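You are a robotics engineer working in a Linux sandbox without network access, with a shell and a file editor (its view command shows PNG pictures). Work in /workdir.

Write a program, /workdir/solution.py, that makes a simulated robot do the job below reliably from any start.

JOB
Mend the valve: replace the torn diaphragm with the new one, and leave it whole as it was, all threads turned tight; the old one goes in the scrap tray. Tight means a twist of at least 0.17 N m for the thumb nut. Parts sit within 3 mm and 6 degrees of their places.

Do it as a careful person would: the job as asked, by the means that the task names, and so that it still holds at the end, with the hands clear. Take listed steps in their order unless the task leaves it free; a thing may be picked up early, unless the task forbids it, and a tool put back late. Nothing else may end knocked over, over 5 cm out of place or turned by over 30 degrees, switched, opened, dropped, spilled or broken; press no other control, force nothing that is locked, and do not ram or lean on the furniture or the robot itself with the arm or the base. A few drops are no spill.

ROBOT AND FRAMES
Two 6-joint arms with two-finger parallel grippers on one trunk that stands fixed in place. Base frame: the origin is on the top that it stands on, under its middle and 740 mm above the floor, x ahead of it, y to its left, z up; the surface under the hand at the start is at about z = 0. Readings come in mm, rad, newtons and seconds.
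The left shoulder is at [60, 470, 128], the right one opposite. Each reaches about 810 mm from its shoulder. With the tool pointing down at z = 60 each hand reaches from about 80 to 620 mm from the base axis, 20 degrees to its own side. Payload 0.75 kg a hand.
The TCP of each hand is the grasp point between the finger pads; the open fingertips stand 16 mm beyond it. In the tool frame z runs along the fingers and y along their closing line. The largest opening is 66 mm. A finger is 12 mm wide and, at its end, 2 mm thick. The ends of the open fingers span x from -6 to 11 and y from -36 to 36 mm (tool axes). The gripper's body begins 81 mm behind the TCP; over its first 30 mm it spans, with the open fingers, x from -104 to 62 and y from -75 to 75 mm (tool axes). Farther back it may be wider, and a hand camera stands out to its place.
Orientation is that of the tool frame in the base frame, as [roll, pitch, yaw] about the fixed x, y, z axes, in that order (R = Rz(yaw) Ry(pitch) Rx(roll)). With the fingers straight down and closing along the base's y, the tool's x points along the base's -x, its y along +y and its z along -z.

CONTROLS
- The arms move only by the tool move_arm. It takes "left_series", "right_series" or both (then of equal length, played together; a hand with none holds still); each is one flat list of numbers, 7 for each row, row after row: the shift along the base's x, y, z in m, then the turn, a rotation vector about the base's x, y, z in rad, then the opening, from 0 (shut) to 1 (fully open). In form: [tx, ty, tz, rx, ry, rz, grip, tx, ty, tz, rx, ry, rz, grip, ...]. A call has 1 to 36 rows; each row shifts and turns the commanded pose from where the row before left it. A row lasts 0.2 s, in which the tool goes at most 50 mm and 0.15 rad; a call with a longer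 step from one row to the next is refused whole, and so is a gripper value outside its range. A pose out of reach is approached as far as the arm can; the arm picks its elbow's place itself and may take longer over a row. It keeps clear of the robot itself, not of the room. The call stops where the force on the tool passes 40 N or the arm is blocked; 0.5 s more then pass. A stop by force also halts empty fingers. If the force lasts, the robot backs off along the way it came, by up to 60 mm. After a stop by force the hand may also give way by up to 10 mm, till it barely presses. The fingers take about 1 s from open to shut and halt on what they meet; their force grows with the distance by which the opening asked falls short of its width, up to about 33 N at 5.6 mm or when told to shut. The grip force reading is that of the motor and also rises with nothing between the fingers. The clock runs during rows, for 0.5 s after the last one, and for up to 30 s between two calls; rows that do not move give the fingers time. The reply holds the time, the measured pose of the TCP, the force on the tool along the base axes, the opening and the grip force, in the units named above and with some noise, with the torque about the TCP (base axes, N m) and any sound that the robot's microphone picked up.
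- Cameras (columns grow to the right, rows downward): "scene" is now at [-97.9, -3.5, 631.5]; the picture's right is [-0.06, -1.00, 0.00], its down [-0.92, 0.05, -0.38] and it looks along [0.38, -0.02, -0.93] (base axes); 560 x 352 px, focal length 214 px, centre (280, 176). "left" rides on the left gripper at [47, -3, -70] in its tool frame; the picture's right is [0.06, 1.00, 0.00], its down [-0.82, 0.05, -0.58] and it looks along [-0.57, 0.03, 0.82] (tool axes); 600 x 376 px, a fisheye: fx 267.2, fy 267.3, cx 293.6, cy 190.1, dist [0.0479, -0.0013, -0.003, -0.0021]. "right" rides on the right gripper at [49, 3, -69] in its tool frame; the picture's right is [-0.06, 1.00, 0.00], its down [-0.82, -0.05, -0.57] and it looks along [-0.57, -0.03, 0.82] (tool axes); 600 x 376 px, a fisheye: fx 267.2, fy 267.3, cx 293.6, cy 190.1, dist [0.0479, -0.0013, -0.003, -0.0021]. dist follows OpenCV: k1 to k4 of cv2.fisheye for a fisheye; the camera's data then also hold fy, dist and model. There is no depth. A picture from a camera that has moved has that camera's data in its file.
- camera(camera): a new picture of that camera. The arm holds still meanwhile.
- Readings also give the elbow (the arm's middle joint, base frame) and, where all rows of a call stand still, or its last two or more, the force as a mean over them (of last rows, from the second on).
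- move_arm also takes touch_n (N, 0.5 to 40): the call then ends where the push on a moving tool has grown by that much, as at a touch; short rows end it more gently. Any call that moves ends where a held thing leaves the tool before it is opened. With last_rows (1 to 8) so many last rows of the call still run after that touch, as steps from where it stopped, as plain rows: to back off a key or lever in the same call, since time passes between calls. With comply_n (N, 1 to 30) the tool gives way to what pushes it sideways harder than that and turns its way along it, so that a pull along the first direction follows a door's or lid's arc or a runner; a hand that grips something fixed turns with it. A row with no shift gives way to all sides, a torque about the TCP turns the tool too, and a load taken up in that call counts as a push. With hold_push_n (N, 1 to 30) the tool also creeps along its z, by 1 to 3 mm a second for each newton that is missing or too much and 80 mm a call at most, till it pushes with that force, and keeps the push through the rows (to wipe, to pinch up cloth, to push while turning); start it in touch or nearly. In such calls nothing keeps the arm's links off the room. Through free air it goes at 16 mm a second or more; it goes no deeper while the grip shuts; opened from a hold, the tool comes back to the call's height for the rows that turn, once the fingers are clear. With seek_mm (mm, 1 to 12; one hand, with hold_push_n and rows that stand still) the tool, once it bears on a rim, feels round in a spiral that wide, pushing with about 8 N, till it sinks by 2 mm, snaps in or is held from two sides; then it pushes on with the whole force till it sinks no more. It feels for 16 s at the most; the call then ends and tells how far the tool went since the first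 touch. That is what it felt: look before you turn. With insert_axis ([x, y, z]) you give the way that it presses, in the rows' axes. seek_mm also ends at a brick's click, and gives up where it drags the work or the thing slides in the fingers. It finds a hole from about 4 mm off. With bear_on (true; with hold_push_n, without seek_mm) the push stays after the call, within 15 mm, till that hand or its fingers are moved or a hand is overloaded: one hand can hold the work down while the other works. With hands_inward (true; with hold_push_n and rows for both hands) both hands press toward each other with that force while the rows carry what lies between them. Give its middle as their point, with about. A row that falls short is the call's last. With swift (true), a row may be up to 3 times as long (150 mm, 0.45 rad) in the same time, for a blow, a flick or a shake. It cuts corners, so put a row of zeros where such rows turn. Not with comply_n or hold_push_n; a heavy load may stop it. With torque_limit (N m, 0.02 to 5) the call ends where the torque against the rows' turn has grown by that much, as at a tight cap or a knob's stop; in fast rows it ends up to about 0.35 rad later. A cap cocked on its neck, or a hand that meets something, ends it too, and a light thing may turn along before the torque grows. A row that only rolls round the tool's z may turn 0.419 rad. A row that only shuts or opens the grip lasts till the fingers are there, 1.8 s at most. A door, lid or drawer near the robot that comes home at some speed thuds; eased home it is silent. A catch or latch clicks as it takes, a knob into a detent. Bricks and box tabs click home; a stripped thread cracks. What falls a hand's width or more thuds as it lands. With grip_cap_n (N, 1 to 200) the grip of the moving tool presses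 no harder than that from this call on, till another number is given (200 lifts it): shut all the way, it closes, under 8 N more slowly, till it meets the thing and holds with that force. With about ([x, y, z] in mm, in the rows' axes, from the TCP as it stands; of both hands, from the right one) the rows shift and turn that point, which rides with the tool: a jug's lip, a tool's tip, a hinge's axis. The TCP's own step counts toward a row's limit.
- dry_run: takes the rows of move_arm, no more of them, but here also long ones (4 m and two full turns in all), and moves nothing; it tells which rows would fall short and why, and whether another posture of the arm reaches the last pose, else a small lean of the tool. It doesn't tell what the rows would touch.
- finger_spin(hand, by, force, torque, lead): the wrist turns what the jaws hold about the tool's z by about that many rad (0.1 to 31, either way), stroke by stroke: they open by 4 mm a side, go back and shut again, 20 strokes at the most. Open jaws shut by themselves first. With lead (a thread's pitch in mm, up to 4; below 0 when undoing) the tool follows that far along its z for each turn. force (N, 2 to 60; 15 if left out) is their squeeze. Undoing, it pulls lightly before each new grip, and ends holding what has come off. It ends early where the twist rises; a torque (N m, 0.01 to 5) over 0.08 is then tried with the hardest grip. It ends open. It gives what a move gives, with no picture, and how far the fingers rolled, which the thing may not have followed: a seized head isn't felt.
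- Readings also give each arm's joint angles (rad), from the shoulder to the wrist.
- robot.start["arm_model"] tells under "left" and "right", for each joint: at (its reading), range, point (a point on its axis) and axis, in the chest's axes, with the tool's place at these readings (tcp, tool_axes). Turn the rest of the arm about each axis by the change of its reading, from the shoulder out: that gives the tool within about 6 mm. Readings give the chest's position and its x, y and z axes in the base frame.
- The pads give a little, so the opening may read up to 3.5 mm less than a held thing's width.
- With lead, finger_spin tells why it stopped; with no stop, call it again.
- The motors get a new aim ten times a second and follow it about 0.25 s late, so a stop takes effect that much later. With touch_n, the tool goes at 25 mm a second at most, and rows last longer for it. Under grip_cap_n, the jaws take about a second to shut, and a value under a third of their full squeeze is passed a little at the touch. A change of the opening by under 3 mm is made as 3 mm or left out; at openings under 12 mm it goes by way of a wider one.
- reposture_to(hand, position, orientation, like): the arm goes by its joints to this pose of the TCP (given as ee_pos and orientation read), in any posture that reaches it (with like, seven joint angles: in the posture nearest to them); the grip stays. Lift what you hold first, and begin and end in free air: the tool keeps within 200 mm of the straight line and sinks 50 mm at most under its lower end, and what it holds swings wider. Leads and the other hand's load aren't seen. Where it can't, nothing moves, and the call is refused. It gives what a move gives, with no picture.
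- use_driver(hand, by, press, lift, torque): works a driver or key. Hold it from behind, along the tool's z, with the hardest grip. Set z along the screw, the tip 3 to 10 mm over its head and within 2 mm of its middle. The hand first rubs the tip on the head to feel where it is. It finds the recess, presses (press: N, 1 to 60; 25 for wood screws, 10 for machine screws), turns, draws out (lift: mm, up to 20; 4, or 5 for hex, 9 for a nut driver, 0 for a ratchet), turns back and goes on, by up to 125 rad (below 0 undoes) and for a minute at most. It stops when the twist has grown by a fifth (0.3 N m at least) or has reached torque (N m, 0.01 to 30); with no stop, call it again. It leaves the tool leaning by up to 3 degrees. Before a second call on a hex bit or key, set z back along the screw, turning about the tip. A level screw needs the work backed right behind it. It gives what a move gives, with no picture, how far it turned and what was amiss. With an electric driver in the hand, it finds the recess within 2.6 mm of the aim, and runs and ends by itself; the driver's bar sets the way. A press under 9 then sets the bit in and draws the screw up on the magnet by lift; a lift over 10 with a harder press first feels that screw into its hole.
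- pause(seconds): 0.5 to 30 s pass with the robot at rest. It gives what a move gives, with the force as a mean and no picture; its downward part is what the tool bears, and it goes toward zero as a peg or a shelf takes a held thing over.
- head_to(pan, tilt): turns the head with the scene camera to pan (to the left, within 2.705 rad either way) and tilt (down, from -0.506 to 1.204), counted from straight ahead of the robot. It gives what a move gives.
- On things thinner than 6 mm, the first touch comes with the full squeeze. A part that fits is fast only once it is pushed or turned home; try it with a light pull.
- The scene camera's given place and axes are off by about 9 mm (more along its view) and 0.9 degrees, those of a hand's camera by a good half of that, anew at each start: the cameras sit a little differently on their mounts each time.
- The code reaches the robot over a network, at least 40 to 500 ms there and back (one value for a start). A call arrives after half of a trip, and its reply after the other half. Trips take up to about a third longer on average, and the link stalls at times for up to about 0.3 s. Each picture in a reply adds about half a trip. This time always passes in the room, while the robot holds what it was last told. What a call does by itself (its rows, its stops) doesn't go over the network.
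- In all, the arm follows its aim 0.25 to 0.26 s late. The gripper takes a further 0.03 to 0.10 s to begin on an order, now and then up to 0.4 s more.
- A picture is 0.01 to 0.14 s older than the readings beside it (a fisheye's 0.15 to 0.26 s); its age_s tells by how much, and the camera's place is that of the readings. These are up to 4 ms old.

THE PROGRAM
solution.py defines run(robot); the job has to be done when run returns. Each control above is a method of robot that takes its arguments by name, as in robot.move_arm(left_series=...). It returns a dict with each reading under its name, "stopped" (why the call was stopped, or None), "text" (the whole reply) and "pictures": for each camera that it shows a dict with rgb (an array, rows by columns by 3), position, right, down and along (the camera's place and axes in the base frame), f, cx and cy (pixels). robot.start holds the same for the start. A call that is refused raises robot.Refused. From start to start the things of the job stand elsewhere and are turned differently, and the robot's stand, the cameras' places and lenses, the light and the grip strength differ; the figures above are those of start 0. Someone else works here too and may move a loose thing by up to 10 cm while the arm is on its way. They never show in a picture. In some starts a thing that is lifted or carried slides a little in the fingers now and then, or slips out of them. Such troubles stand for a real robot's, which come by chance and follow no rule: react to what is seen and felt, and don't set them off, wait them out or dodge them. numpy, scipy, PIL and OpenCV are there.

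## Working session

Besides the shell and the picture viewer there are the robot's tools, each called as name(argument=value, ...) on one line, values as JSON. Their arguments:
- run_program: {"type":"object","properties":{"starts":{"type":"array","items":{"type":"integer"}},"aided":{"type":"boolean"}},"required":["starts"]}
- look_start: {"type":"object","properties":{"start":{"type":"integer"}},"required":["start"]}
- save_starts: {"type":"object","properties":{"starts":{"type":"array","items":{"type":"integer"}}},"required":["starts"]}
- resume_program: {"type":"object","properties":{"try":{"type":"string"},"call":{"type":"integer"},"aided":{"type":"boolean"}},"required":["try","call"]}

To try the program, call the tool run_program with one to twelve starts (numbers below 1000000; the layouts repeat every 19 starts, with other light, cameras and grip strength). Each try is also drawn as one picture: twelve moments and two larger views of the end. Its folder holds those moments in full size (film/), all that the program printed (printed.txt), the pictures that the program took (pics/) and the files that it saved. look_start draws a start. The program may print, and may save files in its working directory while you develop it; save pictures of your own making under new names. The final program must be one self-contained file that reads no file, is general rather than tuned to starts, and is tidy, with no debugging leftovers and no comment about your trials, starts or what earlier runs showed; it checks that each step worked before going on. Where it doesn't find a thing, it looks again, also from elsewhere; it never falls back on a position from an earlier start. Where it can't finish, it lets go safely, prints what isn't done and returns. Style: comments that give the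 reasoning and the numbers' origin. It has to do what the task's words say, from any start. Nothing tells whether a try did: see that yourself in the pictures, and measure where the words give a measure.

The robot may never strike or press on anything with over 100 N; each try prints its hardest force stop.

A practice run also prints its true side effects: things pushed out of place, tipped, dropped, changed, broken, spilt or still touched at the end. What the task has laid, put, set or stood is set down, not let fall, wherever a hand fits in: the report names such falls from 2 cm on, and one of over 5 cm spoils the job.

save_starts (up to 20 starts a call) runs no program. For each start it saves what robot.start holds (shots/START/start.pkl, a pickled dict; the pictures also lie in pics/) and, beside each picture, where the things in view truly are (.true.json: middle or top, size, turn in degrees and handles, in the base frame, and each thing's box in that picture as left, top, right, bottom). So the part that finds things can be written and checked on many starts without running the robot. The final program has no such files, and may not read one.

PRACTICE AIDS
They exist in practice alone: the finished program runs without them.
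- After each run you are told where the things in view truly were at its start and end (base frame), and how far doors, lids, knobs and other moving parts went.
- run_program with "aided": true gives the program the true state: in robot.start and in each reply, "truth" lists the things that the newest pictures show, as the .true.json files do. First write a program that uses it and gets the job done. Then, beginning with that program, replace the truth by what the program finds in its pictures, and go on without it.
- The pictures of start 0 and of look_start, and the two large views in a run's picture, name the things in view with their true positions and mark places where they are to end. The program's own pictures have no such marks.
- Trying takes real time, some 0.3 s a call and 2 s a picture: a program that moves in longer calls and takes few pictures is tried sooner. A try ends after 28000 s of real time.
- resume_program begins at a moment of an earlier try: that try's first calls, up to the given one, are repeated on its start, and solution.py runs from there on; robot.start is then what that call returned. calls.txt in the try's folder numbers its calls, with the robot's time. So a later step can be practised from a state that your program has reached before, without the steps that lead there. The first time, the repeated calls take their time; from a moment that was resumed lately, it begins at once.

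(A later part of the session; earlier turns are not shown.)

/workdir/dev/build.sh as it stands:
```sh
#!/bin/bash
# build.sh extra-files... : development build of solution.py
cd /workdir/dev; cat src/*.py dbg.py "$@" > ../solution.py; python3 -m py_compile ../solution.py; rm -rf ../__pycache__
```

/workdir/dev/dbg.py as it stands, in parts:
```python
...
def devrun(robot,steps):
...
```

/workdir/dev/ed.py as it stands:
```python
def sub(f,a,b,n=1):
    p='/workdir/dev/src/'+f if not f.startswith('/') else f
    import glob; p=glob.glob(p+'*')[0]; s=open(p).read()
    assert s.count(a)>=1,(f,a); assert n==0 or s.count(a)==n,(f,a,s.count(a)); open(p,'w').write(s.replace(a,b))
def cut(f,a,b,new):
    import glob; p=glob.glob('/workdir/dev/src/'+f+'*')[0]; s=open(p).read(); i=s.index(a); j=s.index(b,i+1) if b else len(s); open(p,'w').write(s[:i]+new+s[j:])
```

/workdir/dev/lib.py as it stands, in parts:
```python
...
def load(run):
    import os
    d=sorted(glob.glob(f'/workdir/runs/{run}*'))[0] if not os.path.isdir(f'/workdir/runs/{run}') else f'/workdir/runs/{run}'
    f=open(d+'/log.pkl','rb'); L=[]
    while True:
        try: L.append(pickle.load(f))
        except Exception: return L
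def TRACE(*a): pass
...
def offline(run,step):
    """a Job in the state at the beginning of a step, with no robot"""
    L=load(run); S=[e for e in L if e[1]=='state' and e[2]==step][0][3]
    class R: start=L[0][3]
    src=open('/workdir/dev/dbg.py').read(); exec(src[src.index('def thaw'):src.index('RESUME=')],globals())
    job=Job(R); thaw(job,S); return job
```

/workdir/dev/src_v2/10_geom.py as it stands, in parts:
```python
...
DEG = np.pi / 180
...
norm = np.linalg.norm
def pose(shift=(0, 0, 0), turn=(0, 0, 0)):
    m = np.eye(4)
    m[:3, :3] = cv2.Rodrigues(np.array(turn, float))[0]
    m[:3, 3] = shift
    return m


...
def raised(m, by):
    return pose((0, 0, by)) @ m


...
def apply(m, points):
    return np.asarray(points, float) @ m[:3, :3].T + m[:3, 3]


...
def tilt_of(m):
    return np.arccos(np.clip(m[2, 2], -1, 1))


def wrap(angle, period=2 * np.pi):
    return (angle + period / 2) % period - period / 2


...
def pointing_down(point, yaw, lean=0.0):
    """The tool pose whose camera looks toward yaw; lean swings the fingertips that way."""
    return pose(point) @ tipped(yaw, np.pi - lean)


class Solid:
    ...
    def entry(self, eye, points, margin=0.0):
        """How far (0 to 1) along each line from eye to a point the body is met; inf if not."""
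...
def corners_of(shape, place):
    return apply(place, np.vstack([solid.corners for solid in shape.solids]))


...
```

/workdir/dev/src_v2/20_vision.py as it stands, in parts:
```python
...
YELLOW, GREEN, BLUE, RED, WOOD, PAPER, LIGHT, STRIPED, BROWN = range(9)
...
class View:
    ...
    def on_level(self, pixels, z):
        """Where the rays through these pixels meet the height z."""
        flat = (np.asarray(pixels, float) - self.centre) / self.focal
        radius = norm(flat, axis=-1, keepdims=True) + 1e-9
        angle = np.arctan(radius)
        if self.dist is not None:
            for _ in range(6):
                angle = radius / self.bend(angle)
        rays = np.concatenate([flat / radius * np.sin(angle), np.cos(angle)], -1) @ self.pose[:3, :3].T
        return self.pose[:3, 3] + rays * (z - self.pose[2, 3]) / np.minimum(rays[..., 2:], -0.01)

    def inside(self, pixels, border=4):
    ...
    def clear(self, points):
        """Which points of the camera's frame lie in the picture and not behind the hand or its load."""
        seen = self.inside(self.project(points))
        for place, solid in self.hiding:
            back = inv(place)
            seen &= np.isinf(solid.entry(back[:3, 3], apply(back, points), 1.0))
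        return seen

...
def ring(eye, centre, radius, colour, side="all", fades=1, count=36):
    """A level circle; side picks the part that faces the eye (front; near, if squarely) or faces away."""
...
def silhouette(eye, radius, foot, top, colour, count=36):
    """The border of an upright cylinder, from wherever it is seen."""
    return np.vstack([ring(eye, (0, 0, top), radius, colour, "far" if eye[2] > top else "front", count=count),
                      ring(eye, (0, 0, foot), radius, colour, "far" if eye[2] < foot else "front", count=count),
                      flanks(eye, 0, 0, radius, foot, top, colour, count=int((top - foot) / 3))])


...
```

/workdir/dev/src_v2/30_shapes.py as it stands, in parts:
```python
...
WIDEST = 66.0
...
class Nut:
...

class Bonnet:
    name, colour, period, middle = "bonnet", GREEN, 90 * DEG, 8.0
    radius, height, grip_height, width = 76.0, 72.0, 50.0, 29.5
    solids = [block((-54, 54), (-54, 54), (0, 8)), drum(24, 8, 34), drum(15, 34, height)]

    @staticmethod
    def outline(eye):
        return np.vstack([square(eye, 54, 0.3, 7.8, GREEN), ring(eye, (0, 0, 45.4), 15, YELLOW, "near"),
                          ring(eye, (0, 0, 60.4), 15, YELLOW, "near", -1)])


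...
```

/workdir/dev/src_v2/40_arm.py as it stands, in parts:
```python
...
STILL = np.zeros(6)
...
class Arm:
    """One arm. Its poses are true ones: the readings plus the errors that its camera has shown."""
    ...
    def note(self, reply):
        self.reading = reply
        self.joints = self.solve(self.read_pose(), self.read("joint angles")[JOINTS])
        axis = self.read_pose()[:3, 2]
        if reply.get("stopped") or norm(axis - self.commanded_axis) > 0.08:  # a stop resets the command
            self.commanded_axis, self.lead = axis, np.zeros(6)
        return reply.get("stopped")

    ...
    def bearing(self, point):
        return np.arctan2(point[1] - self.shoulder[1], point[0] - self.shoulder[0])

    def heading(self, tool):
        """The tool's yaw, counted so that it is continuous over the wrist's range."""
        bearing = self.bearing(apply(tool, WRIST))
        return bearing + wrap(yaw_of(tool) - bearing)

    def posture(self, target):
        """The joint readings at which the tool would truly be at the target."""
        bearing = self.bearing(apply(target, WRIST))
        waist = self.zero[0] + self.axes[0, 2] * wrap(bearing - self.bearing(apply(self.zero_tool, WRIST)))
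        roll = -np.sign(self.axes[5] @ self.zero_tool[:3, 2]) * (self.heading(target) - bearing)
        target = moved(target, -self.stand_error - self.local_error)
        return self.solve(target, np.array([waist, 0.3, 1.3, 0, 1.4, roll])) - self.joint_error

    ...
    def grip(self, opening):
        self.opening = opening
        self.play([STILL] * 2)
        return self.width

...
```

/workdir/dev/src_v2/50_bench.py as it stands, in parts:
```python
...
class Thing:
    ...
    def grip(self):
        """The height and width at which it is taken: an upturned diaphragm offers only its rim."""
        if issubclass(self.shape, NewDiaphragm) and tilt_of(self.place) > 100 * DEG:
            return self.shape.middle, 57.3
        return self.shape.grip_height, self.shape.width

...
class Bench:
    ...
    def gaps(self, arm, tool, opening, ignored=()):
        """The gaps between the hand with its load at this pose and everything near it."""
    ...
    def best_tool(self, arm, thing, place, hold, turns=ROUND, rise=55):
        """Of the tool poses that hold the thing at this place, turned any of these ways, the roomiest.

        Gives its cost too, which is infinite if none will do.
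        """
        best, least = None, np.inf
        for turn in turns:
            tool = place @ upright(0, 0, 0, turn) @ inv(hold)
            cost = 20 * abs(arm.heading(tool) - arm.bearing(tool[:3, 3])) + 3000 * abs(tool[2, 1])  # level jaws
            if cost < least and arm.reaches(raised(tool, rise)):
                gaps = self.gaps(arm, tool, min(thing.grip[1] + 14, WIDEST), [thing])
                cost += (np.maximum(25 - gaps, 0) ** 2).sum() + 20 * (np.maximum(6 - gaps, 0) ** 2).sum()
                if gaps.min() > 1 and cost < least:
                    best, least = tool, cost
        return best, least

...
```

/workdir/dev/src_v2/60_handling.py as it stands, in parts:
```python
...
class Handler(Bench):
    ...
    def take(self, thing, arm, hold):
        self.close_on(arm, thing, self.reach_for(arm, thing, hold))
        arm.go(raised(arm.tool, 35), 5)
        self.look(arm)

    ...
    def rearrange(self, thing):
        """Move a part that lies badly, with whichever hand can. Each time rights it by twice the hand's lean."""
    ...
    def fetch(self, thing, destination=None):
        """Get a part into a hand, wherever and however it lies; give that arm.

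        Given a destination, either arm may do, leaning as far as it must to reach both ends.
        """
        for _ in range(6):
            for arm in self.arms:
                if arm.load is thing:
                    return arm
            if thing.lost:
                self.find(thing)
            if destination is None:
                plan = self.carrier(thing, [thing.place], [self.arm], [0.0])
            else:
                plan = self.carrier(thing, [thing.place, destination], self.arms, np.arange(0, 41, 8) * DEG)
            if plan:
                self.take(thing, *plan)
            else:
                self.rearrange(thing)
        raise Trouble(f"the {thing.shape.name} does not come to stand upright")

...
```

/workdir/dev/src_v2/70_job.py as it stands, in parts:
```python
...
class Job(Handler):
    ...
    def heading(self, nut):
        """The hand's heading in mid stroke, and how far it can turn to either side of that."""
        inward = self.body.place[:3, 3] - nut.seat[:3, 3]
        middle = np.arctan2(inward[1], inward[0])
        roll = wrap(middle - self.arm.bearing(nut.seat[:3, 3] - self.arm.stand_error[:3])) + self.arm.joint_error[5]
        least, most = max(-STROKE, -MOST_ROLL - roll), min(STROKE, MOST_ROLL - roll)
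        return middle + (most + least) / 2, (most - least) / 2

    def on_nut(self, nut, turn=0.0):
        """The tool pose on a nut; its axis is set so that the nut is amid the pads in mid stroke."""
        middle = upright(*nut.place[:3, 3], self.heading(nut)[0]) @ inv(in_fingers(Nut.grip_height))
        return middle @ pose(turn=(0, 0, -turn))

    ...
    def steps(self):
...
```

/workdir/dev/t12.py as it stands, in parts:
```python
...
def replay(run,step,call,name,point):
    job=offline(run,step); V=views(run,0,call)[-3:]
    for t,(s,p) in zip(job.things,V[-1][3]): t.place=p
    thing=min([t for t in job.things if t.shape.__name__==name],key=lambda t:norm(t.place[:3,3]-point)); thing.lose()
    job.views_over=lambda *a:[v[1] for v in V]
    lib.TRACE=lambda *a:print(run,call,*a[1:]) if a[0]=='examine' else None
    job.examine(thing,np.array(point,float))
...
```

```bash
cd /workdir/dev; cat ed.py lib.py t14.py tr.sh st.py slips.py resume.py
```

```text
def sub(f,a,b,n=1):
    p='/workdir/dev/src/'+f if not f.startswith('/') else f
    import glob; p=glob.glob(p+'*')[0]; s=open(p).read()
    assert s.count(a)>=1,(f,a); assert n==0 or s.count(a)==n,(f,a,s.count(a)); open(p,'w').write(s.replace(a,b))
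def cut(f,a,b,new):
    import glob; p=glob.glob('/workdir/dev/src/'+f+'*')[0]; s=open(p).read(); i=s.index(a); j=s.index(b,i+1) if b else len(s); open(p,'w').write(s[:i]+new+s[j:])
import glob,pickle,json,sys
for _f in sorted(glob.glob('/workdir/dev/src/*.py')): exec(compile(open(_f).read(),_f,'exec'))
np.set_printoptions(precision=2,suppress=True,linewidth=220)
def rd(r,side): return pose(r[side+'_ee_pos'],Rotation.from_euler('xyz',r[side+'_orientation']).as_rotvec())
def dg(t): return np.r_[t[:3],t[3:]/DEG]
def load(run):
    import os
    d=sorted(glob.glob(f'/workdir/runs/{run}*'))[0] if not os.path.isdir(f'/workdir/runs/{run}') else f'/workdir/runs/{run}'
    f=open(d+'/log.pkl','rb'); L=[]
    while True:
        try: L.append(pickle.load(f))
        except Exception: return L
def TRACE(*a): pass
def br(x,g=0.7): return (255*(x/255.)**g).astype(np.uint8)
def grid(ims,cols,out='/workdir/m.png'):
    ims=list(ims)
    while len(ims)%cols: ims.append(ims[0]*0)
    cv2.imwrite(out,np.vstack([np.hstack(ims[i:i+cols]) for i in range(0,len(ims),cols)])[...,::-1])
def dimfit(VS,make,g0,free=True,reaches=(4,3,2)):
    """make(g)->shape in world frame. linearised fit of dimensions and view poses"""
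    names=list(g0); g=np.array([g0[n] for n in names],float); N=len(VS); K=len(g)
    for reach in reaches:
        sh=make(dict(zip(names,g))); alts=[make(dict(zip(names,g+1e-3*e))) for e in np.eye(K)]; Js=[];Es=[]
        for k,v in enumerate(VS):
            M=inv(v.pose); eye=v.pose[:3,3]; o=sh.outline(eye); seen=v.clear(apply(M,o[:,:3]))
            for s in sh.solids: seen&=np.isinf(s.entry(eye,o[:,:3],-.4))
            f,px,n=find_edges(v,o[seen],M,reach); idx=np.flatnonzero(seen)[f]
            r=lambda MM,oo:((v.project(apply(MM,oo[idx,:3]))-px)*n).sum(1)
            e=r(M,o); J=np.zeros((len(e),K+6*N))
            for j,a in enumerate(alts):
                oo=a.outline(eye)
                if len(oo)==len(o): J[:,j]=(r(M,oo)-e)*1e3
            if free:
                for j in range(6): J[:,K+6*k+j]=(r(M@moved(np.eye(4),np.eye(6)[j]*1e-5),o)-e)*1e5
            Js.append(J);Es.append(e)
        J=np.vstack(Js);e=np.concatenate(Es);x=np.zeros(J.shape[1])
        for sc in (2,1,.5,.35,.35,.35):
            W=J.T/(1+((e+J@x)/sc)**2); x=-np.linalg.solve(W@J+1e-2*np.eye(len(x)),W@e)
        g+=x[:K]
        for k,v in enumerate(VS): v.pose=inv(inv(v.pose)@moved(np.eye(4),x[K+6*k:K+6*k+6]))
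    print(dict(zip(names,g.round(2).tolist())),np.median(abs(e+J@x))); return dict(zip(names,g))
def draw(v,rgb,items,k=2,crop=None,rot=True):
    im=cv2.resize(br(rgb),None,fx=k,fy=k,interpolation=cv2.INTER_CUBIC)
    for shape,place in items:
        o=visible_outline(v,shape,place)
        if not len(o): continue
        M=inv(v.pose)@place; f,px,n=find_edges(v,o,M,2); p=v.project(apply(M,o[:,:3])); good=np.zeros(len(o),bool); good[f]=abs(((p[f]-px)*n).sum(1))<.9
        for a,b in zip(p,good): cv2.circle(im,tuple(int(x) for x in np.round((a+.5)*k-.5)),1,(0,255,255) if b else (255,0,255),-1)
    if rot: im=im[::-1,::-1]
    if crop: im=im[int(crop[1]*k):int(crop[3]*k),int(crop[0]*k):int(crop[2]*k)]
    return np.ascontiguousarray(im)
def KEEP(*a): pass
def TRUE(*a): return ''
def views(run,lo=0,hi=10**9):
    """hand views with pose: list of (call, View, rgb, things, truth)"""
    L=load(run); out=[]; last=None
    for e in L:
        if e[1]=='camera' and e[2]['camera']!='scene': last=e
        if e[1]=='view' and lo<=e[0]<=hi:
            d=last[3]['pictures'][last[2]['camera']]; v=View(d); v.pose=e[2]; v.mount=e[3]; v.width=e[4]
            v.fingers=v.hiding=[(inv(e[3]),s) for s in finger_solids(round(e[4]))]
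            out.append((e[0],v,d['rgb'],e[5],last[3].get('truth')))
    return out
def show(run,calls,names=None,k=2,crop=None,cols=3):
    ims=[]
    for n,v,rgb,th,tr in views(run):
        if n in calls: ims.append(draw(v,rgb,[(globals()[s],p) for s,p in th if names and s in names],k,crop))
    grid(ims,cols)
def offline(run,step):
    """a Job in the state at the beginning of a step, with no robot"""
    L=load(run); S=[e for e in L if e[1]=='state' and e[2]==step][0][3]
    class R: start=L[0][3]
    src=open('/workdir/dev/dbg.py').read(); exec(src[src.index('def thaw'):src.index('RESUME=')],globals())
    job=Job(R); thaw(job,S); return job
from lib import *
import re
def mk(R,lo=5):
  class N2(Nut):
    @staticmethod
    def outline(eye):
        head, collar = silhouette(eye, R, lo, 15, YELLOW, 48), silhouette(eye, 7, 0, 5, YELLOW, 24)
        rows = [own[np.isinf(other.entry(eye, 2 * own[:, :3] - eye, 0.5))] for own, other in zip((collar, head), Nut.solids)]
        if abs(eye[2] - 10) > 0.4 * norm(eye[:2]):
            rows.append(ring(eye, (0, 0, 15 if eye[2] > 10 else 0), 3.0, YELLOW, fades=-1, count=14))
        return np.vstack(rows)
  return N2
SH=[Nut,mk(12.4),mk(12.2),mk(12.3,5.6)]
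for k in (0,1,2,4,5,6,7,8):
    run=f'023_start{k}'; T=open(f'/workdir/runs/{run}/trace.txt').read()
    G={int(m[1]) for m in re.finditer(r'\[(\d+) \d+s\] gauge',T)}; H={int(m[1]) for m in re.finditer(r'\[(\d+) \d+s\] hold thumb',T)}; M={int(m[1]) for m in re.finditer(r'\[(\d+) \d+s\] measure thumb',T)}
    m=re.search(r'\[(\d+) \d+s\] === STEP 15',T); t15=int(m[1]) if m else 1e9
    g=[];h=[];me=[]
    for n,v,rgb,th,tr in views(run):
        tool=v.pose@inv(v.mount); place=min([p for s,p in th if s=='Nut'],key=lambda p:norm((p-tool)[:3,3]))
        if n in G and (n>t15 or place[2,3]==78):
            r=[fit([v],S,at_height(place,78),(1.5,1.5,1.5,.003,.003,.003)) for S in SH]; g.append([[p[2,3]-78,s] for p,s in r])
        if n in M and tilt_of(place)<.1 and place[2,3]<5:
            r=[fit([v],S,place,(6,6,2,.02,.02,.1)) for S in SH]; me.append([[p[2,3],s] for p,s in r])
        if n in H and tilt_of(place)<.6:
            v.pose=v.mount; r=[fit([v],S,in_fingers(10),(3,1,3,.02,.04,.02)) for S in SH]; h.append([[between(in_fingers(10),p)[4]/DEG,s] for p,s in r])
    f=lambda a:' '.join(f'{x[:,0].mean():+.1f}±{x[:,0].std():.1f}/{x[:,1].min():.2f}' for x in np.array(a).transpose(1,0,2))
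    print(k,'G',f(g),'| H',f(h),'| M',f(me))
#!/bin/bash
# tr.sh run pattern [from-call to-call]
f=$(ls -d /workdir/runs/$1* | head -1)/trace.txt; [ -d /workdir/runs/$1 ] && f=/workdir/runs/$1/trace.txt
awk -v a=${3:-0} -v b=${4:-999999} '/^\[[0-9]+ /{n=substr($1,2)+0} n>=a&&n<=b' $f | grep -E -- "$2" | sed 's/  */ /g; s/np.float64//g; s/array//g; s/\[ /[/g; s/ \]/]/g' | cut -c1-${W:-190}
# st.py RUNPREFIX : odd things in traces
import sys,glob,re,numpy as np
V=lambda s:np.array(s.replace(',',' ').split(),float)
for d in sorted(sum((glob.glob(f'/workdir/runs/{p}*') for p in sys.argv[1:]),[])):
    T=open(d+'/trace.txt').read().splitlines(); out=[]; sh={}
    for l in T:
        m=re.match(r'\[(\d+) \d+s\] (hold|measure) ([a-z ]+) \[([^\]]*)\] ([\d.]+) \[([^\]]*)\](?: TRUE \[([^\]]*)\].*tilt (\d+) mine \[([^\]]*)\])?',l)
        if m:
            dv=V(m[4]); sh.setdefault(m[2][0]+':'+m[3][:4],[]).append(float(m[5]))
            if m[2]=='hold':
                err=V(m[7])-V(m[9]) if m[7] else np.zeros(3)
                if np.linalg.norm(dv[:3])>4 or abs(dv[3:]).max()>4 or float(m[5])<.45 and np.linalg.norm(err)>4: out.append(f'  {m[1]} hold {m[3]} {dv.round(0)} sh {m[5]} err {err.round(0)} tilt {m[8]}')
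        if 'TROUBLE' in l: out.append('  '+l[:70])
    mouths=[l for l in T if 'MOUTH' in l]; seeks=sum('sank and' in l or 'felt' in l and 'reply' in l for l in T)
    print(d[14:],T[-1][:14],'mouths',len(mouths),'seeks',seeks,{k:round(min(v),2) for k,v in sh.items()})
    seen=set()
    for o in out:
        k=o[o.find('TROUBLE'):] if 'TROUBLE' in o else o
        if k not in seen: print(o)
        seen.add(k)
from lib import *
for d in sorted(sum((glob.glob(f'/workdir/runs/{p}*') for p in sys.argv[1:]),[])):
    if 'left the tool' not in open(d+'/trace.txt').read(): continue
    L=[e for e in load(d[14:]) if e[1]=='move_arm']
    for i,e in enumerate(L):
        if 'left the tool' in (e[3].get('stopped') or ''):
            s='left' if 'left_series' in e[2] else 'right'; p=L[i-1][3]; n=len(e[2][s+'_series'])//7
            T=[t for t in p.get('truth',[]) if 'centre' in t]
            if not T: print(d[14:],e[0],e[3][s+'_ee_pos'],e[3][s+'_width']); continue
            t=min(T,key=lambda t:norm(np.subtract(t['centre'],p[s+'_ee_pos'])+(0,0,15))); old=[u['centre'] for u in T if u is not t]
            f=lambda r:[[int(x) for x in u['centre']+[u['tilt']]] for u in r.get('truth',[]) if u['name']==t['name'] and 'centre' in u and all(norm(np.subtract(u['centre'],o))>3 for o in old)]
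            print(d[14:],e[0],t['name'],'from',[int(x) for x in t['centre']],'row',e[3]['stopped'].split()[3],'/',n,'tcp',np.int32(e[3][s+'_ee_pos']),'w',p[s+'_width'],e[3][s+'_width'],'then',f(e[3]),f(L[min(i+1,len(L)-1)][3]))
# resume.py run step -> writes res.py, prints the call number
from lib import *
import base64,zlib
L=load(sys.argv[1]); e=[e for e in L if e[1]=='state' and e[2]==int(sys.argv[2])][0]
open('/workdir/dev/res.py','w').write('RESUME=%r\n'%base64.b64encode(zlib.compress(pickle.dumps((e[2],e[0],e[3])))).decode()); print('call',e[0])
```

View /workdir/start0/pics/000_scene.png

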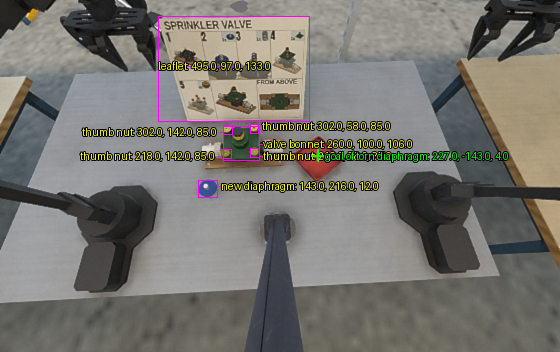

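```bash
cd /workdir/dev && W=170 ./tr.sh 023_start7 '.' 555 600 | grep -v settle | head -60
```

```text
[557 786s] gauge [0.3 -0.52 6.6] [0.04 -0.07 5.87] 0.927 TRUE [202 58 92] yaw -113.0 tilt 0 mine [202.5 57.6 92.1]
[570 801s] TROUBLE the fingers came off a nut
[572 804s] travel left [192.37 72.89 132.37] 147.294 heights [147, 147, 132]
[575 807s] gauge [0.04 -0.07 5.87] [1.42 -0.55 8.47] 0.135 TRUE [191 70 90] yaw -135.0 tilt 90 mine [202.2 58.1 91.4]
[575 807s] TROUBLE a nut is not on its stud
[577 811s] travel left [228.3 116.24 200.] -126.297 heights [200, 200, 200]
[580 815s] aim left [0.46 0.06 0.22 0.11 0.11 0.1] 0.797 186
[580 815s] travel left [184.14 85.58 172.88] -128.098 heights [203, 203, 173]
[583 818s] aim left [-0.45 -0.22 0.13 -0.1 -0.13 -0.01] 0.782 192
[583 818s] travel left [176.47 87.02 172.88] -73.098 heights [175, 175, 173]
[585 821s] aim left [0.09 0.14 -0.1 -0.15 0.1 -0.07] 0.966 117
[585 821s] travel left [170.89 81.56 172.88] -18.098 heights [173, 173, 173]
[587 824s] aim left [0.1 0.42 0.41 -0.05 -0.05 -0.05] 0.923 130
[587 824s] examine thumb nut [178.93 78.93 78.] [(([189.55, 77.65, 90.42]), 90, (0.49))]
[587 824s] travel left [177.19 124.14 200.] -71.297 heights [200, 200, 200]
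[590 831s] aim left [-0.16 -0.31 0.09 0.07 -0.09 0.03] 0.88 201
[590 831s] travel left [141.4 86.82 200.] -16.297 heights [200, 200, 200]
[592 834s] aim left [0.02 0.19 0.05 0.07 0.13 0.05] 0.93 230
[592 834s] travel left [280.1 470. 330.] -0.0 heights [330, 330, 330]
```

```bash
cd /workdir/dev && cat > e1.py <<'EOF'
from ed import *
cut('30','''    @staticmethod
    def outline(eye):
        face, back, hole = (15, 5, 15)''','class Bonnet','''    @staticmethod
    def outline(eye):
        # Brass on brass shows no edge, so each part's border counts only where the other is not behind it.
        head, collar = silhouette(eye, 12.4, 5, 15, YELLOW, 48), silhouette(eye, 7, 0, 5, YELLOW, 24)
        rows = [own[np.isinf(other.entry(eye, 2 * own[:, :3] - eye, 0.5))]
                for own, other in zip((collar, head), Nut.solids)]
        if abs(eye[2] - 10) > 0.4 * norm(eye[:2]):
            rows.append(ring(eye, (0, 0, 15 if eye[2] > 10 else 0), 3.0, YELLOW, fades=-1, count=14))
        return np.vstack(rows)


''')
EOF
python3 e1.py; W=200 ./tr.sh 023_start7 'stroke|gauge|settle' 520 572 | tail -32
```

```text
[522 745s] settle 12 [1.4 1.01 -0.53 -0.64 0.52 -0.39]
[523 747s] stroke 83.625 62.812 [2.23 0.8 26.76] 23.4 [1. -3.8 -4.3] -0.02 TRUE [202 59 94] yaw -81.0 tilt 0 mi
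[530 756s] gauge [-0.48 0.59 5.8] [0.21 -0.02 6.12] 0.943 TRUE [202 58 92] yaw -115.0 tilt 0 mine [201.7 58.8 91.3]
[532 759s] settle 2 [0.38 -0.64 1.18 -0.2 0.31 -0.43]
[535 761s] gauge [0.21 -0.02 6.12] [0.06 0.05 5.86] 0.927 TRUE [202 58 92] yaw -115.0 tilt 0 mine [202.4 58.2 91.6]
[547 774s] settle 12 [1.5 0.9 -0.32 0.48 0.64 -0.56]
[553 782s] gauge [0.06 0.05 5.86] [0.3 -0.52 6.6] 0.943 TRUE [202 58 92] yaw -113.0 tilt 0 mine [202.2 58.2 91.4]
[554 784s] settle 1 [0.29 -0.94 -2.77 0.82 0.39 -0.01]
[557 786s] gauge [0.3 -0.52 6.6] [0.04 -0.07 5.87] 0.927 TRUE [202 58 92] yaw -113.0 tilt 0 mine [202.5 57.6 92.1]
[569 799s] settle 12 [1.18 1.79 -0.78 1.18 0.57 -0.34]
```

```bash
cd /workdir/dev && python3 st.py 023 | cut -c1-200; W=200 ./tr.sh 023_start7 'stroke|gauge|settle|TROUBLE' 200 262 | tail -24
```

```text
023_start0 [1604 2261s] t mouths 7 seeks 1 {'h:thum': 0.6, 'm:thum': 0.74, 'h:bonn': 1.0, 'm:bonn': 0.08, 'h:spri': 0.76, 'm:spri': 0.73, 'h:torn': 0.77, 'm:scra': 1.0, 'm:torn': 0.84, 'm:new ': 0.92,
  [729 966s] TROUBLE the bonnet is not where it was
  [787 1042s] TROUBLE the thumb nut slipped out of the fingers
  918 hold thumb nut [ 4. -1. -5. -0. -3. -0.] sh 0.761 err [-2.  0.  1.] tilt 131
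  [1010 1370s] TROUBLE the thumb nut does not come to stand upright
023_start1 [1639 2402s] t mouths 7 seeks 0 {'h:thum': 0.6, 'm:thum': 0.87, 'h:bonn': 1.0, 'm:bonn': 1.0, 'h:spri': 0.67, 'm:spri': 0.71, 'h:torn': 0.69, 'm:scra': 1.0, 'm:torn': 0.96, 'm:new ': 1.0, '
023_start2 [1386 2086s] t mouths 7 seeks 2 {'h:thum': 0.59, 'm:thum': 0.82, 'h:bonn': 0.98, 'm:bonn': 0.98, 'h:spri': 0.72, 'm:spri': 0.78, 'h:torn': 0.85, 'm:scra': 1.0, 'm:torn': 0.88, 'm:new ': 0.9
  [660 993s] TROUBLE the hand could not bring the new diaphragm to its p
  702 hold spring [-3. -0.  3. -0. -1. -0.] sh 0.724 err [0. 0. 1.] tilt 3
  768 hold thumb nut [ -4.   0.  -1.  -0. -24.  -0.] sh 0.65 err [-0. -0.  1.] tilt 1
  890 hold thumb nut [ -1.  -0.  -2.  -0. -11.  -0.] sh 0.59 err [-0.  0.  2.] tilt 1
023_start4 [1287 2089s] t mouths 7 seeks 0 {'h:thum': 0.61, 'm:thum': 0.82, 'h:bonn': 0.98, 'm:bonn': 1.0, 'h:spri': 0.73, 'm:spri': 0.79, 'h:torn': 0.85, 'm:scra': 1.0, 'm:torn': 1.0, 'm:new ': 1.0, 
  589 hold torn diaphragm [ 3.  0. -3. -0.  0.  1.] sh 0.86 err [0. 1. 4.] tilt 0
023_start5 [1163 1791s] t mouths 4 seeks 1 {'h:thum': 0.62, 'm:thum': 0.06, 'h:bonn': 1.0, 'm:bonn': 1.0, 'h:spri': 0.74, 'm:spri': 0.75, 'h:torn': 0.79, 'm:scra': 1.0, 'm:torn': 0.89, 'm:new ': 1.0, 
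  718 hold spring [-2. -1.  3.  0. -1.  0.] sh 0.741 err [1. 0. 1.] tilt 4
  781 hold thumb nut [ -2.   0.  -3.   0. -23.   0.] sh 0.65 err [-0. -1.  1.] tilt 1
  [803 1233s] TROUBLE the thumb nut did not stay in its place
  [864 1326s] TROUBLE the thumb nut is nowhere to be seen
023_start6 [882 1430s] tr mouths 3 seeks 0 {'h:thum': 0.6, 'm:thum': 0.81, 'h:bonn': 0.96, 'm:bonn': 1.0, 'h:spri': 0.79, 'm:spri': 0.57, 'h:torn': 0.9, 'm:scra': 1.0, 'm:torn': 0.88, 'm:new ': 1.0, '
  [692 1123s] TROUBLE the spring slipped out of the fingers
  [787 1259s] TROUBLE the thumb nut slipped out of the fingers
  [872 1402s] TROUBLE neither hand can get at the thumb nut
023_start7  mouths 0 seeks 0 {'h:thum': 0.63, 'm:thum': 0.81}
  [273 418s] TROUBLE the fingers came off a nut
  [575 807s] TROUBLE a nut is not on its stud
  [605 850s] TROUBLE the thumb nut is nowhere to be seen
023_start8 [1386 2414s] t mouths 7 seeks 0 {'h:thum': 0.63, 'm:thum': 0.85, 'h:bonn': 0.98, 'm:bonn': 1.0, 'h:spri': 0.61, 'm:spri': 0.75, 'h:torn': 0.83, 'm:scra': 1.0, 'm:torn': 0.97, 'm:new ': 1.0,
  645 hold spring [-3.  0.  3. -1. -1. -0.] sh 0.967 err [ 3.  2. -2.] tilt 2
[216 328s] settle 3 [-0.04 -0.33 -0.81 -0.49 -0.08 -0.12]
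[217 330s] stroke 80.738 82.725 [1.61 0.41 25.25] 23.8 [-1.2 5. 7.9] -0.036 TRUE [118 58 88] yaw 40.0 tilt 0 min
[219 333s] settle 1 [-0.64 -0.01 -0.79 -0.36 -0.2 0.17]
[220 335s] stroke 80.967 82.406 [2.31 0.72 24.25] 23.8 [-1.6 -1.2 7.1] -0.018 TRUE [118 58 88] yaw 122.0 tilt 0 mi
[223 338s] settle 2 [0.34 -0.15 -0.52 -0.35 0.03 0.39]
[224 340s] stroke 81.196 83.182 [1.61 0.55 24.31] 22.0 [-2.7 8.5 4.7] -0.07 TRUE [118 58 88] yaw -164.0 tilt 0 m
[227 344s] settle 2 [0.26 -0.04 -0.62 -0.52 -0.08 0.46]
[228 346s] stroke 81.427 83.211 [1.18 0.75 24.06] 22.3 [-2.4 5. 7.8] -0.023 TRUE [118 58 89] yaw -76.0 tilt 0 mi
[230 350s] stroke 81.659 82.499 [1.3 0.48 24.25] 22.3 [-2.2 3.8 7.] -0.015 TRUE [118 58 89] yaw 14.0 tilt 0 min
[232 354s] stroke 81.888 82.745 [0.95 0.52 24.13] 22.3 [-1.3 2.8 7.] -0.007 TRUE [118 58 89] yaw 104.0 tilt 0 mi
[234 358s] stroke 82.118 82.625 [0.7 0.41 23.78] 22.3 [-2.4 3.2 6.8] -0.007 TRUE [118 58 89] yaw -166.0 tilt 0 m
[236 361s] stroke 82.347 82.504 [1.27 0.68 23.97] 22.3 [-1.7 3.7 6.9] -0.035 TRUE [118 58 90] yaw -76.0 tilt 0 mi
[241 368s] settle 4 [0.63 0.73 0.27 -0.49 0.15 -0.11]
[242 370s] stroke 82.576 82.521 [0.15 0.41 23.54] 22.3 [-0.2 2.2 6.5] 0.021 TRUE [118 58 90] yaw 14.0 tilt 0 min
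[245 372s] gauge [-0.52 -0.14 4.81] [0.1 -0.02 4.16] 0.745 TRUE [118 58 90] yaw 14.0 tilt 0 mine [117.7 57.7 90.3]
[248 376s] settle 3 [-0.02 0.06 0.39 -0.54 0.11 0.02]
[249 378s] stroke 82.159 82.937 [2.54 -0.06 23.72] 23.0 [-1.4 1.4 6.] -0.037 TRUE [118 58 90] yaw 100.0 tilt 0 mi
[251 381s] settle 1 [0.77 0.68 0.21 -0.34 -0.01 0.82]
[252 382s] stroke 82.39 82.388 [1.44 0.25 23.36] 23.8 [-0.8 4.4 8.4] -0.047 TRUE [118 58 90] yaw -179.0 tilt 0 m
[254 386s] settle 1 [-0.78 -0.7 0.21 -0.55 -0.12 -0.15]
[255 388s] stroke 82.619 82.879 [3.47 -0.11 23.79] 23.8 [-2.1 6.2 7.1] -0.041 TRUE [118 58 90] yaw -96.0 tilt 0 mi
[257 391s] stroke 82.849 81.869 [1.96 0.05 23.52] 22.3 [-2.8 0.5 6.4] -0.035 TRUE [118 58 91] yaw -27.0 tilt 0 mi
[259 395s] stroke 83.076 81.958 [4.87 -0.02 23.68] 22.3 [-3. 9.2 9.5] -0.052 TRUE [118 58 91] yaw 61.0 tilt 0 min
[261 399s] stroke 83.304 82.066 [4.39 0.14 23.12] 22.3 [-3. 9. 8.] -0.043 TRUE [118 58 91] yaw 152.0 tilt 0 mi
```

```bash
cd /workdir/dev && W=200 ./tr.sh 023_start7 'stroke|gauge|settle|TROUBLE|reply' 261 285 | tail -24; python3 - <<'EOF'
from lib import *
L=load('023_start7')
for e in L:
    if e[1]=='move_arm' and 268<=e[0]<=276:
        r=e[3]; print(e[0],len(e[2]['left_series'])//7,r['left_ee_pos'],r['left_width'],r['left_wrist_force'],r['left_grasp_force'],[ (t['centre'],t['tilt']) for t in r['truth'] if t['name']=='thumb nut' and abs(t['centre'][0]-118)<30 and abs(t['centre'][1]-58)<30])
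EOF
```

```text
[261 399s] stroke 83.304 82.066 [4.39 0.14 23.12] 22.3 [-3. 9. 8.] -0.043 TRUE [118 58 91] yaw 152.0 tilt 0 mi
[263 402s] stroke 83.532 82.131 [4.35 -0.03 22.88] 22.3 [-3.2 6.6 7.8] -0.035 TRUE [118 58 91] yaw -120.0 tilt 0 m
[265 406s] stroke 83.76 82.09 [3.15 0.22 22.75] 22.3 [-3.1 4.3 8.2] -0.019 TRUE [118 58 92] yaw -30.0 tilt 1 mi
[267 410s] stroke 83.988 82.315 [5.17 0.01 23.22] 22.3 [-2.2 7. 9.1] -0.026 TRUE [118 58 92] yaw 62.0 tilt 0 min
[270 413s] gauge [0.1 -0.02 6.] [-0.48 0.47 6.77] 0.782 TRUE [118 58 92] yaw 49.0 tilt 0 mine [118.3 57.8 91.5]
[272 415s] settle 2 [-0.05 0.23 -1.01 -0.92 -0.19 0.28]
[273 418s] reply move_arm {'stopped': 'stopped in row 5 (left hand): the held thing left the tool; the commanded pose is now the measured one'}
[273 418s] TROUBLE the fingers came off a nut
[278 424s] gauge [-0.48 0.47 6.77] [-0.17 0.08 5.07] 0.887 TRUE [118 58 91] yaw -38.0 tilt 0 mine [117.7 58.3 92.3]
[279 426s] settle 1 [-0.48 -0.93 -3.55 0.75 0.19 0.09]
[282 428s] gauge [-0.17 0.08 5.07] [-0.09 -0.03 5.75] 0.673 TRUE [118 58 91] yaw -38.0 tilt 0 mine [118. 57.9 90.6]
268 5 [121.3, 55.5, 103.2] 31.7 [0.2, -1.1, -0.3] 0.5 [([118.0, 58.0, 92.0], 0)]
269 1 [121.2, 55.5, 103.2] 31.7 [-1.0, -0.7, -0.1] 1.2 [([118.0, 58.0, 92.0], 0)]
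271 2 [119.1, 55.2, 103.9] 31.3 [0.2, 1.1, -1.7] 0.6 [([118.0, 58.0, 92.0], 2)]
272 2 [119.3, 54.3, 106.8] 31.3 [-0.4, 2.6, -0.5] 0.1 [([118.0, 58.0, 92.0], 0)]
273 5 [104.5, 44.9, 109.3] 0.0 [-0.5, 0.1, 0.9] 24.4 [([118.0, 58.0, 91.0], 0)]
274 2 [98.5, 44.0, 109.4] 11.5 [-1.8, 0.0, 2.3] 0.1 [([118.0, 58.0, 91.0], 0)]
275 6 [103.4, 44.7, 142.9] 11.9 [0.6, 0.0, -2.0] 0.0 [([118.0, 58.0, 91.0], 0)]
276 7 [122.1, 51.9, 144.7] 38.9 [0.7, -3.4, -0.2] 0.0 [([118.0, 58.0, 91.0], 0)]
```

```bash
cd /workdir/dev && cat > e1.py <<'EOF'
from ed import *
sub('70','''        roll = wrap(middle - self.arm.bearing(nut.seat[:3, 3] - self.arm.stand_error[:3])) + self.arm.joint_error[5]
''','''        roll = wrap(self.arm.posture(pointing_down(nut.seat[:3, 3], middle))[5])
''')
sub('50','''        """The height and width at which it is taken: an upturned diaphragm offers only its rim."""
        if issubclass(self.shape, NewDiaphragm) and tilt_of(self.place) > 100 * DEG:
            return self.shape.middle, 57.3
''','''        """The height and width at which it is taken."""
        if issubclass(self.shape, NewDiaphragm) and tilt_of(self.place) > 100 * DEG:  # only its rim is on offer
            return self.shape.middle, 57.3
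        if self.shape is Nut and tilt_of(self.place) > 100 * DEG:  # leaning fingertips need 6 mm under the grip
            return Nut.height / 2, Nut.width
''')
sub('50','''        best, least = None, np.inf
        for turn in turns:''','''        best, least = None, np.inf
        sunk = max(-corners_of(thing.shape, place)[:, 2].min(), 0)  # the bench is as far off as what lies on it
        for turn in turns:''')
sub('50','''gaps = self.gaps(arm, tool, min(thing.grip[1] + 14, WIDEST), [thing])''','''gaps = self.gaps(arm, raised(tool, sunk), min(thing.grip[1] + 14, WIDEST), [thing])''')
sub('60','''            if plan:
                self.take(thing, *plan)
            else:
                self.rearrange(thing)
''','''            if plan:
                self.take(thing, *plan)
                return plan[0]
            self.rearrange(thing)
''')
sub('60','''        for _ in range(6):
            for arm in self.arms:
                if arm.load is thing:
                    return arm
            if thing.lost:''','''        if self.working and self.working.load is thing:
            return self.working
        for _ in range(6):
            if thing.lost:''')
EOF
python3 e1.py; cat t12.py; python3 - <<'EOF'
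from lib import *
job=offline('023_start7',4)
for n in job.nuts:
    m,r=job.heading(n); print(m/DEG,r/DEG,[job.arm.posture(job.on_nut(n,t))[5]/DEG for t in (-r,0,r)], job.arm.limits[5]/DEG)
EOF
```

```text
from lib import *
import lib,time
def replay(run,step,call,name,point):
    job=offline(run,step); V=views(run,0,call)[-3:]
    for t,(s,p) in zip(job.things,V[-1][3]): t.place=p
    thing=min([t for t in job.things if t.shape.__name__==name],key=lambda t:norm(t.place[:3,3]-point)); thing.lose()
    job.views_over=lambda *a:[v[1] for v in V]
    lib.TRACE=lambda *a:print(run,call,*a[1:]) if a[0]=='examine' else None
    job.examine(thing,np.array(point,float))
if __name__=='__main__':
  for a in [('022_start0',7,632,'TornDiaphragm',(179,-68,0)),('022_start0',7,643,'TornDiaphragm',(227,11,16)),('022_start0',7,673,'TornDiaphragm',(221,93,11)),('022_start0',7,699,'TornDiaphragm',(201,54,61)),
    ('022_start2',9,713,'Spring',(215,233,62)),('022_start4',9,763,'Spring',(195,126,70)),('022_start3',13,1195,'Nut',(-14,-302,0)),('022_start5',13,1015,'Nut',(58,199,0))]: replay(*a)Traceback (most recent call last):
  File "<stdin>", line 2, in <module>
  File "/workdir/dev/lib.py", line 71, in offline
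    L=load(run); S=[e for e in L if e[1]=='state' and e[2]==step][0][3]
                   ~~~~~~~~~~~~~~~~~~~~~~~~~~~~~~~~~~~~~~~~~~~~~~^^^
IndexError: list index out of range
```

```bash
cd /workdir/dev && python3 - <<'EOF'
from t12 import *
job=offline('023_start7',3)
for n in job.nuts:
    m,r=job.heading(n); print(round(m/DEG),round(r/DEG),np.array([job.arm.posture(job.on_nut(n,t))[5]/DEG for t in (-r,0,r)]), job.arm.limits[5]/DEG)
replay('023_start7',3,587,'Nut',(179,79,78))
EOF
W=170 ./tr.sh 023_start5 'examine' ; python3 t12.py
```

```text
-135 44 [-88.57 -44.59  -0.62] [-175.  175.]
45 44 [  93.23  137.25 -178.73] [-175.  175.]
150 29 [-169.72 -140.97 -112.22] [-175.  175.]
-45 44 [-11.72  32.27  76.26] [-175.  175.]
023_start7 587 thumb nut [179.  79.  78.] [(array([189.53,  77.58,  90.57]), 91, np.float64(0.76))]
[817 1252s] examine thumb nut [285.13 184.73 0.] [(([278.62, 192.64, 10.49]), 82, (0.52))]
[839 1292s] examine thumb nut [124.79 93.36 70.4] []
[850 1307s] examine thumb nut [178.78 75.98 104.17] []
[862 1324s] examine thumb nut [124.65 54.62 71.21] []
[878 1346s] examine thumb nut [284.9 184.79 0.] [(([279.34, 192.46, 9.38]), 82, (0.54))]
[898 1384s] examine thumb nut [124.78 131.66 70.] []
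[908 1398s] examine thumb nut [173.67 110.04 104.17] []
[918 1413s] examine thumb nut [149.25 166.58 11.] []
[937 1439s] examine thumb nut [123.87 66.09 64.53] []
[951 1459s] examine thumb nut [284.97 185.42 0.] [(([278.4 , 193.06, 10.7]), 82, (0.53))]
[972 1498s] examine thumb nut [123.99 77.55 62.21] []
[983 1514s] examine thumb nut [150.97 168.95 16.66] []
[995 1531s] examine thumb nut [124.94 136.98 74.03] []
[1011 1553s] examine thumb nut [285.15 184.89 0.] [(([278.23, 192.89, 10.04]), 84, (0.52))]
[1031 1590s] examine thumb nut [124.39 115.38 69.31] []
[1042 1606s] examine thumb nut [149.35 166.8 11.] []
[1062 1632s] examine thumb nut [285.29 184.98 0.] [(([278. , 193.26, 10.72]), 85, (0.54))]
[1082 1670s] examine thumb nut [124.94 136.58 72.06] []
[1093 1687s] examine thumb nut [123.74 54.55 69.7] []
[1106 1705s] examine thumb nut [150.94 168.11 11.] []
[1126 1732s] examine thumb nut [285.34 185.07 0.] [(([278.08, 192.69, 9.74]), 85, (0.54))]
[1145 1769s] examine thumb nut [124.57 126.64 70.] []
[1157 1785s] examine thumb nut [150.96 167.83 18.28] []
022_start0 632 torn diaphragm [179. -68.   0.] [(array([171.  , -70.61,  21.33]), 139, np.float64(0.98))]
022_start0 643 torn diaphragm [227.  11.  16.] [(array([220.02,  16.25,  35.  ]), 71, np.float64(0.29))]
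022_start0 673 torn diaphragm [221.  93.  11.] [(array([178.64,  97.56, 108.35]), 71, np.float64(0.32))]
022_start0 699 torn diaphragm [201.  54.  61.] [(array([197.55,  82.31,  40.78]), 81, np.float64(0.47))]
022_start2 713 spring [215. 233.  62.] [(array([196.12, 231.03,  75.51]), 63, np.float64(0.14))]
022_start4 763 spring [195. 126.  70.] [(array([198.74, 146.14,  95.16]), 177, np.float64(0.97))]
022_start3 1195 thumb nut [ -14. -302.    0.] [(array([ -15.17, -303.25,   -2.75]), 6, np.float64(0.76))]
022_start5 1015 thumb nut [ 58. 199.   0.] [(array([ 60.14, 207.58,   6.55]), 49, np.float64(0.99))]
```

```bash
cd /workdir/dev && cat > x4.py <<'EOF'

# induced drops
_play=Arm.play; _rng=[None]; _pick={}; PDROP=0.012
def play2(self,twists,**options):
    if _rng[0] is None: _rng[0]=np.random.default_rng(int(abs(self.given_mount[0,3])*1e4)+SEED)
    if self.load and not options:
        here=self.load.place[:3,3]; p0=_pick.setdefault(id(self.load),here)
        for i,t in enumerate(twists):
            here=here+t[:3]
            if norm(t[:3])>2.5 and norm(here-p0)>25 and _rng[0].random()<PDROP:
                rows=[np.r_[u[:3]/1000,u[3:],0] for u in twists[:i+1]]; rows[-1][6]=min(1,(self.width+10)/WIDEST)
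                for u in twists[:i+1]: self.commanded_axis = apply(pose(turn=u[3:]), self.commanded_axis)
                self.note(self.robot.move_arm(**{f"{self.side}_series": np.concatenate(rows).tolist()}))
                TRACE('INDUCED',self.load.shape.name,here)
                return _play(self,[np.r_[0,0,10,0,0,0]]*0+[STILL]*3)
    elif not self.load: _pick.clear()
    return _play(self,twists,**options)
Arm.play=play2; SEED=0
def run(robot): devrun(robot,lambda job:job.steps())
EOF
./build.sh x4.py
```

```text
(no output)
```

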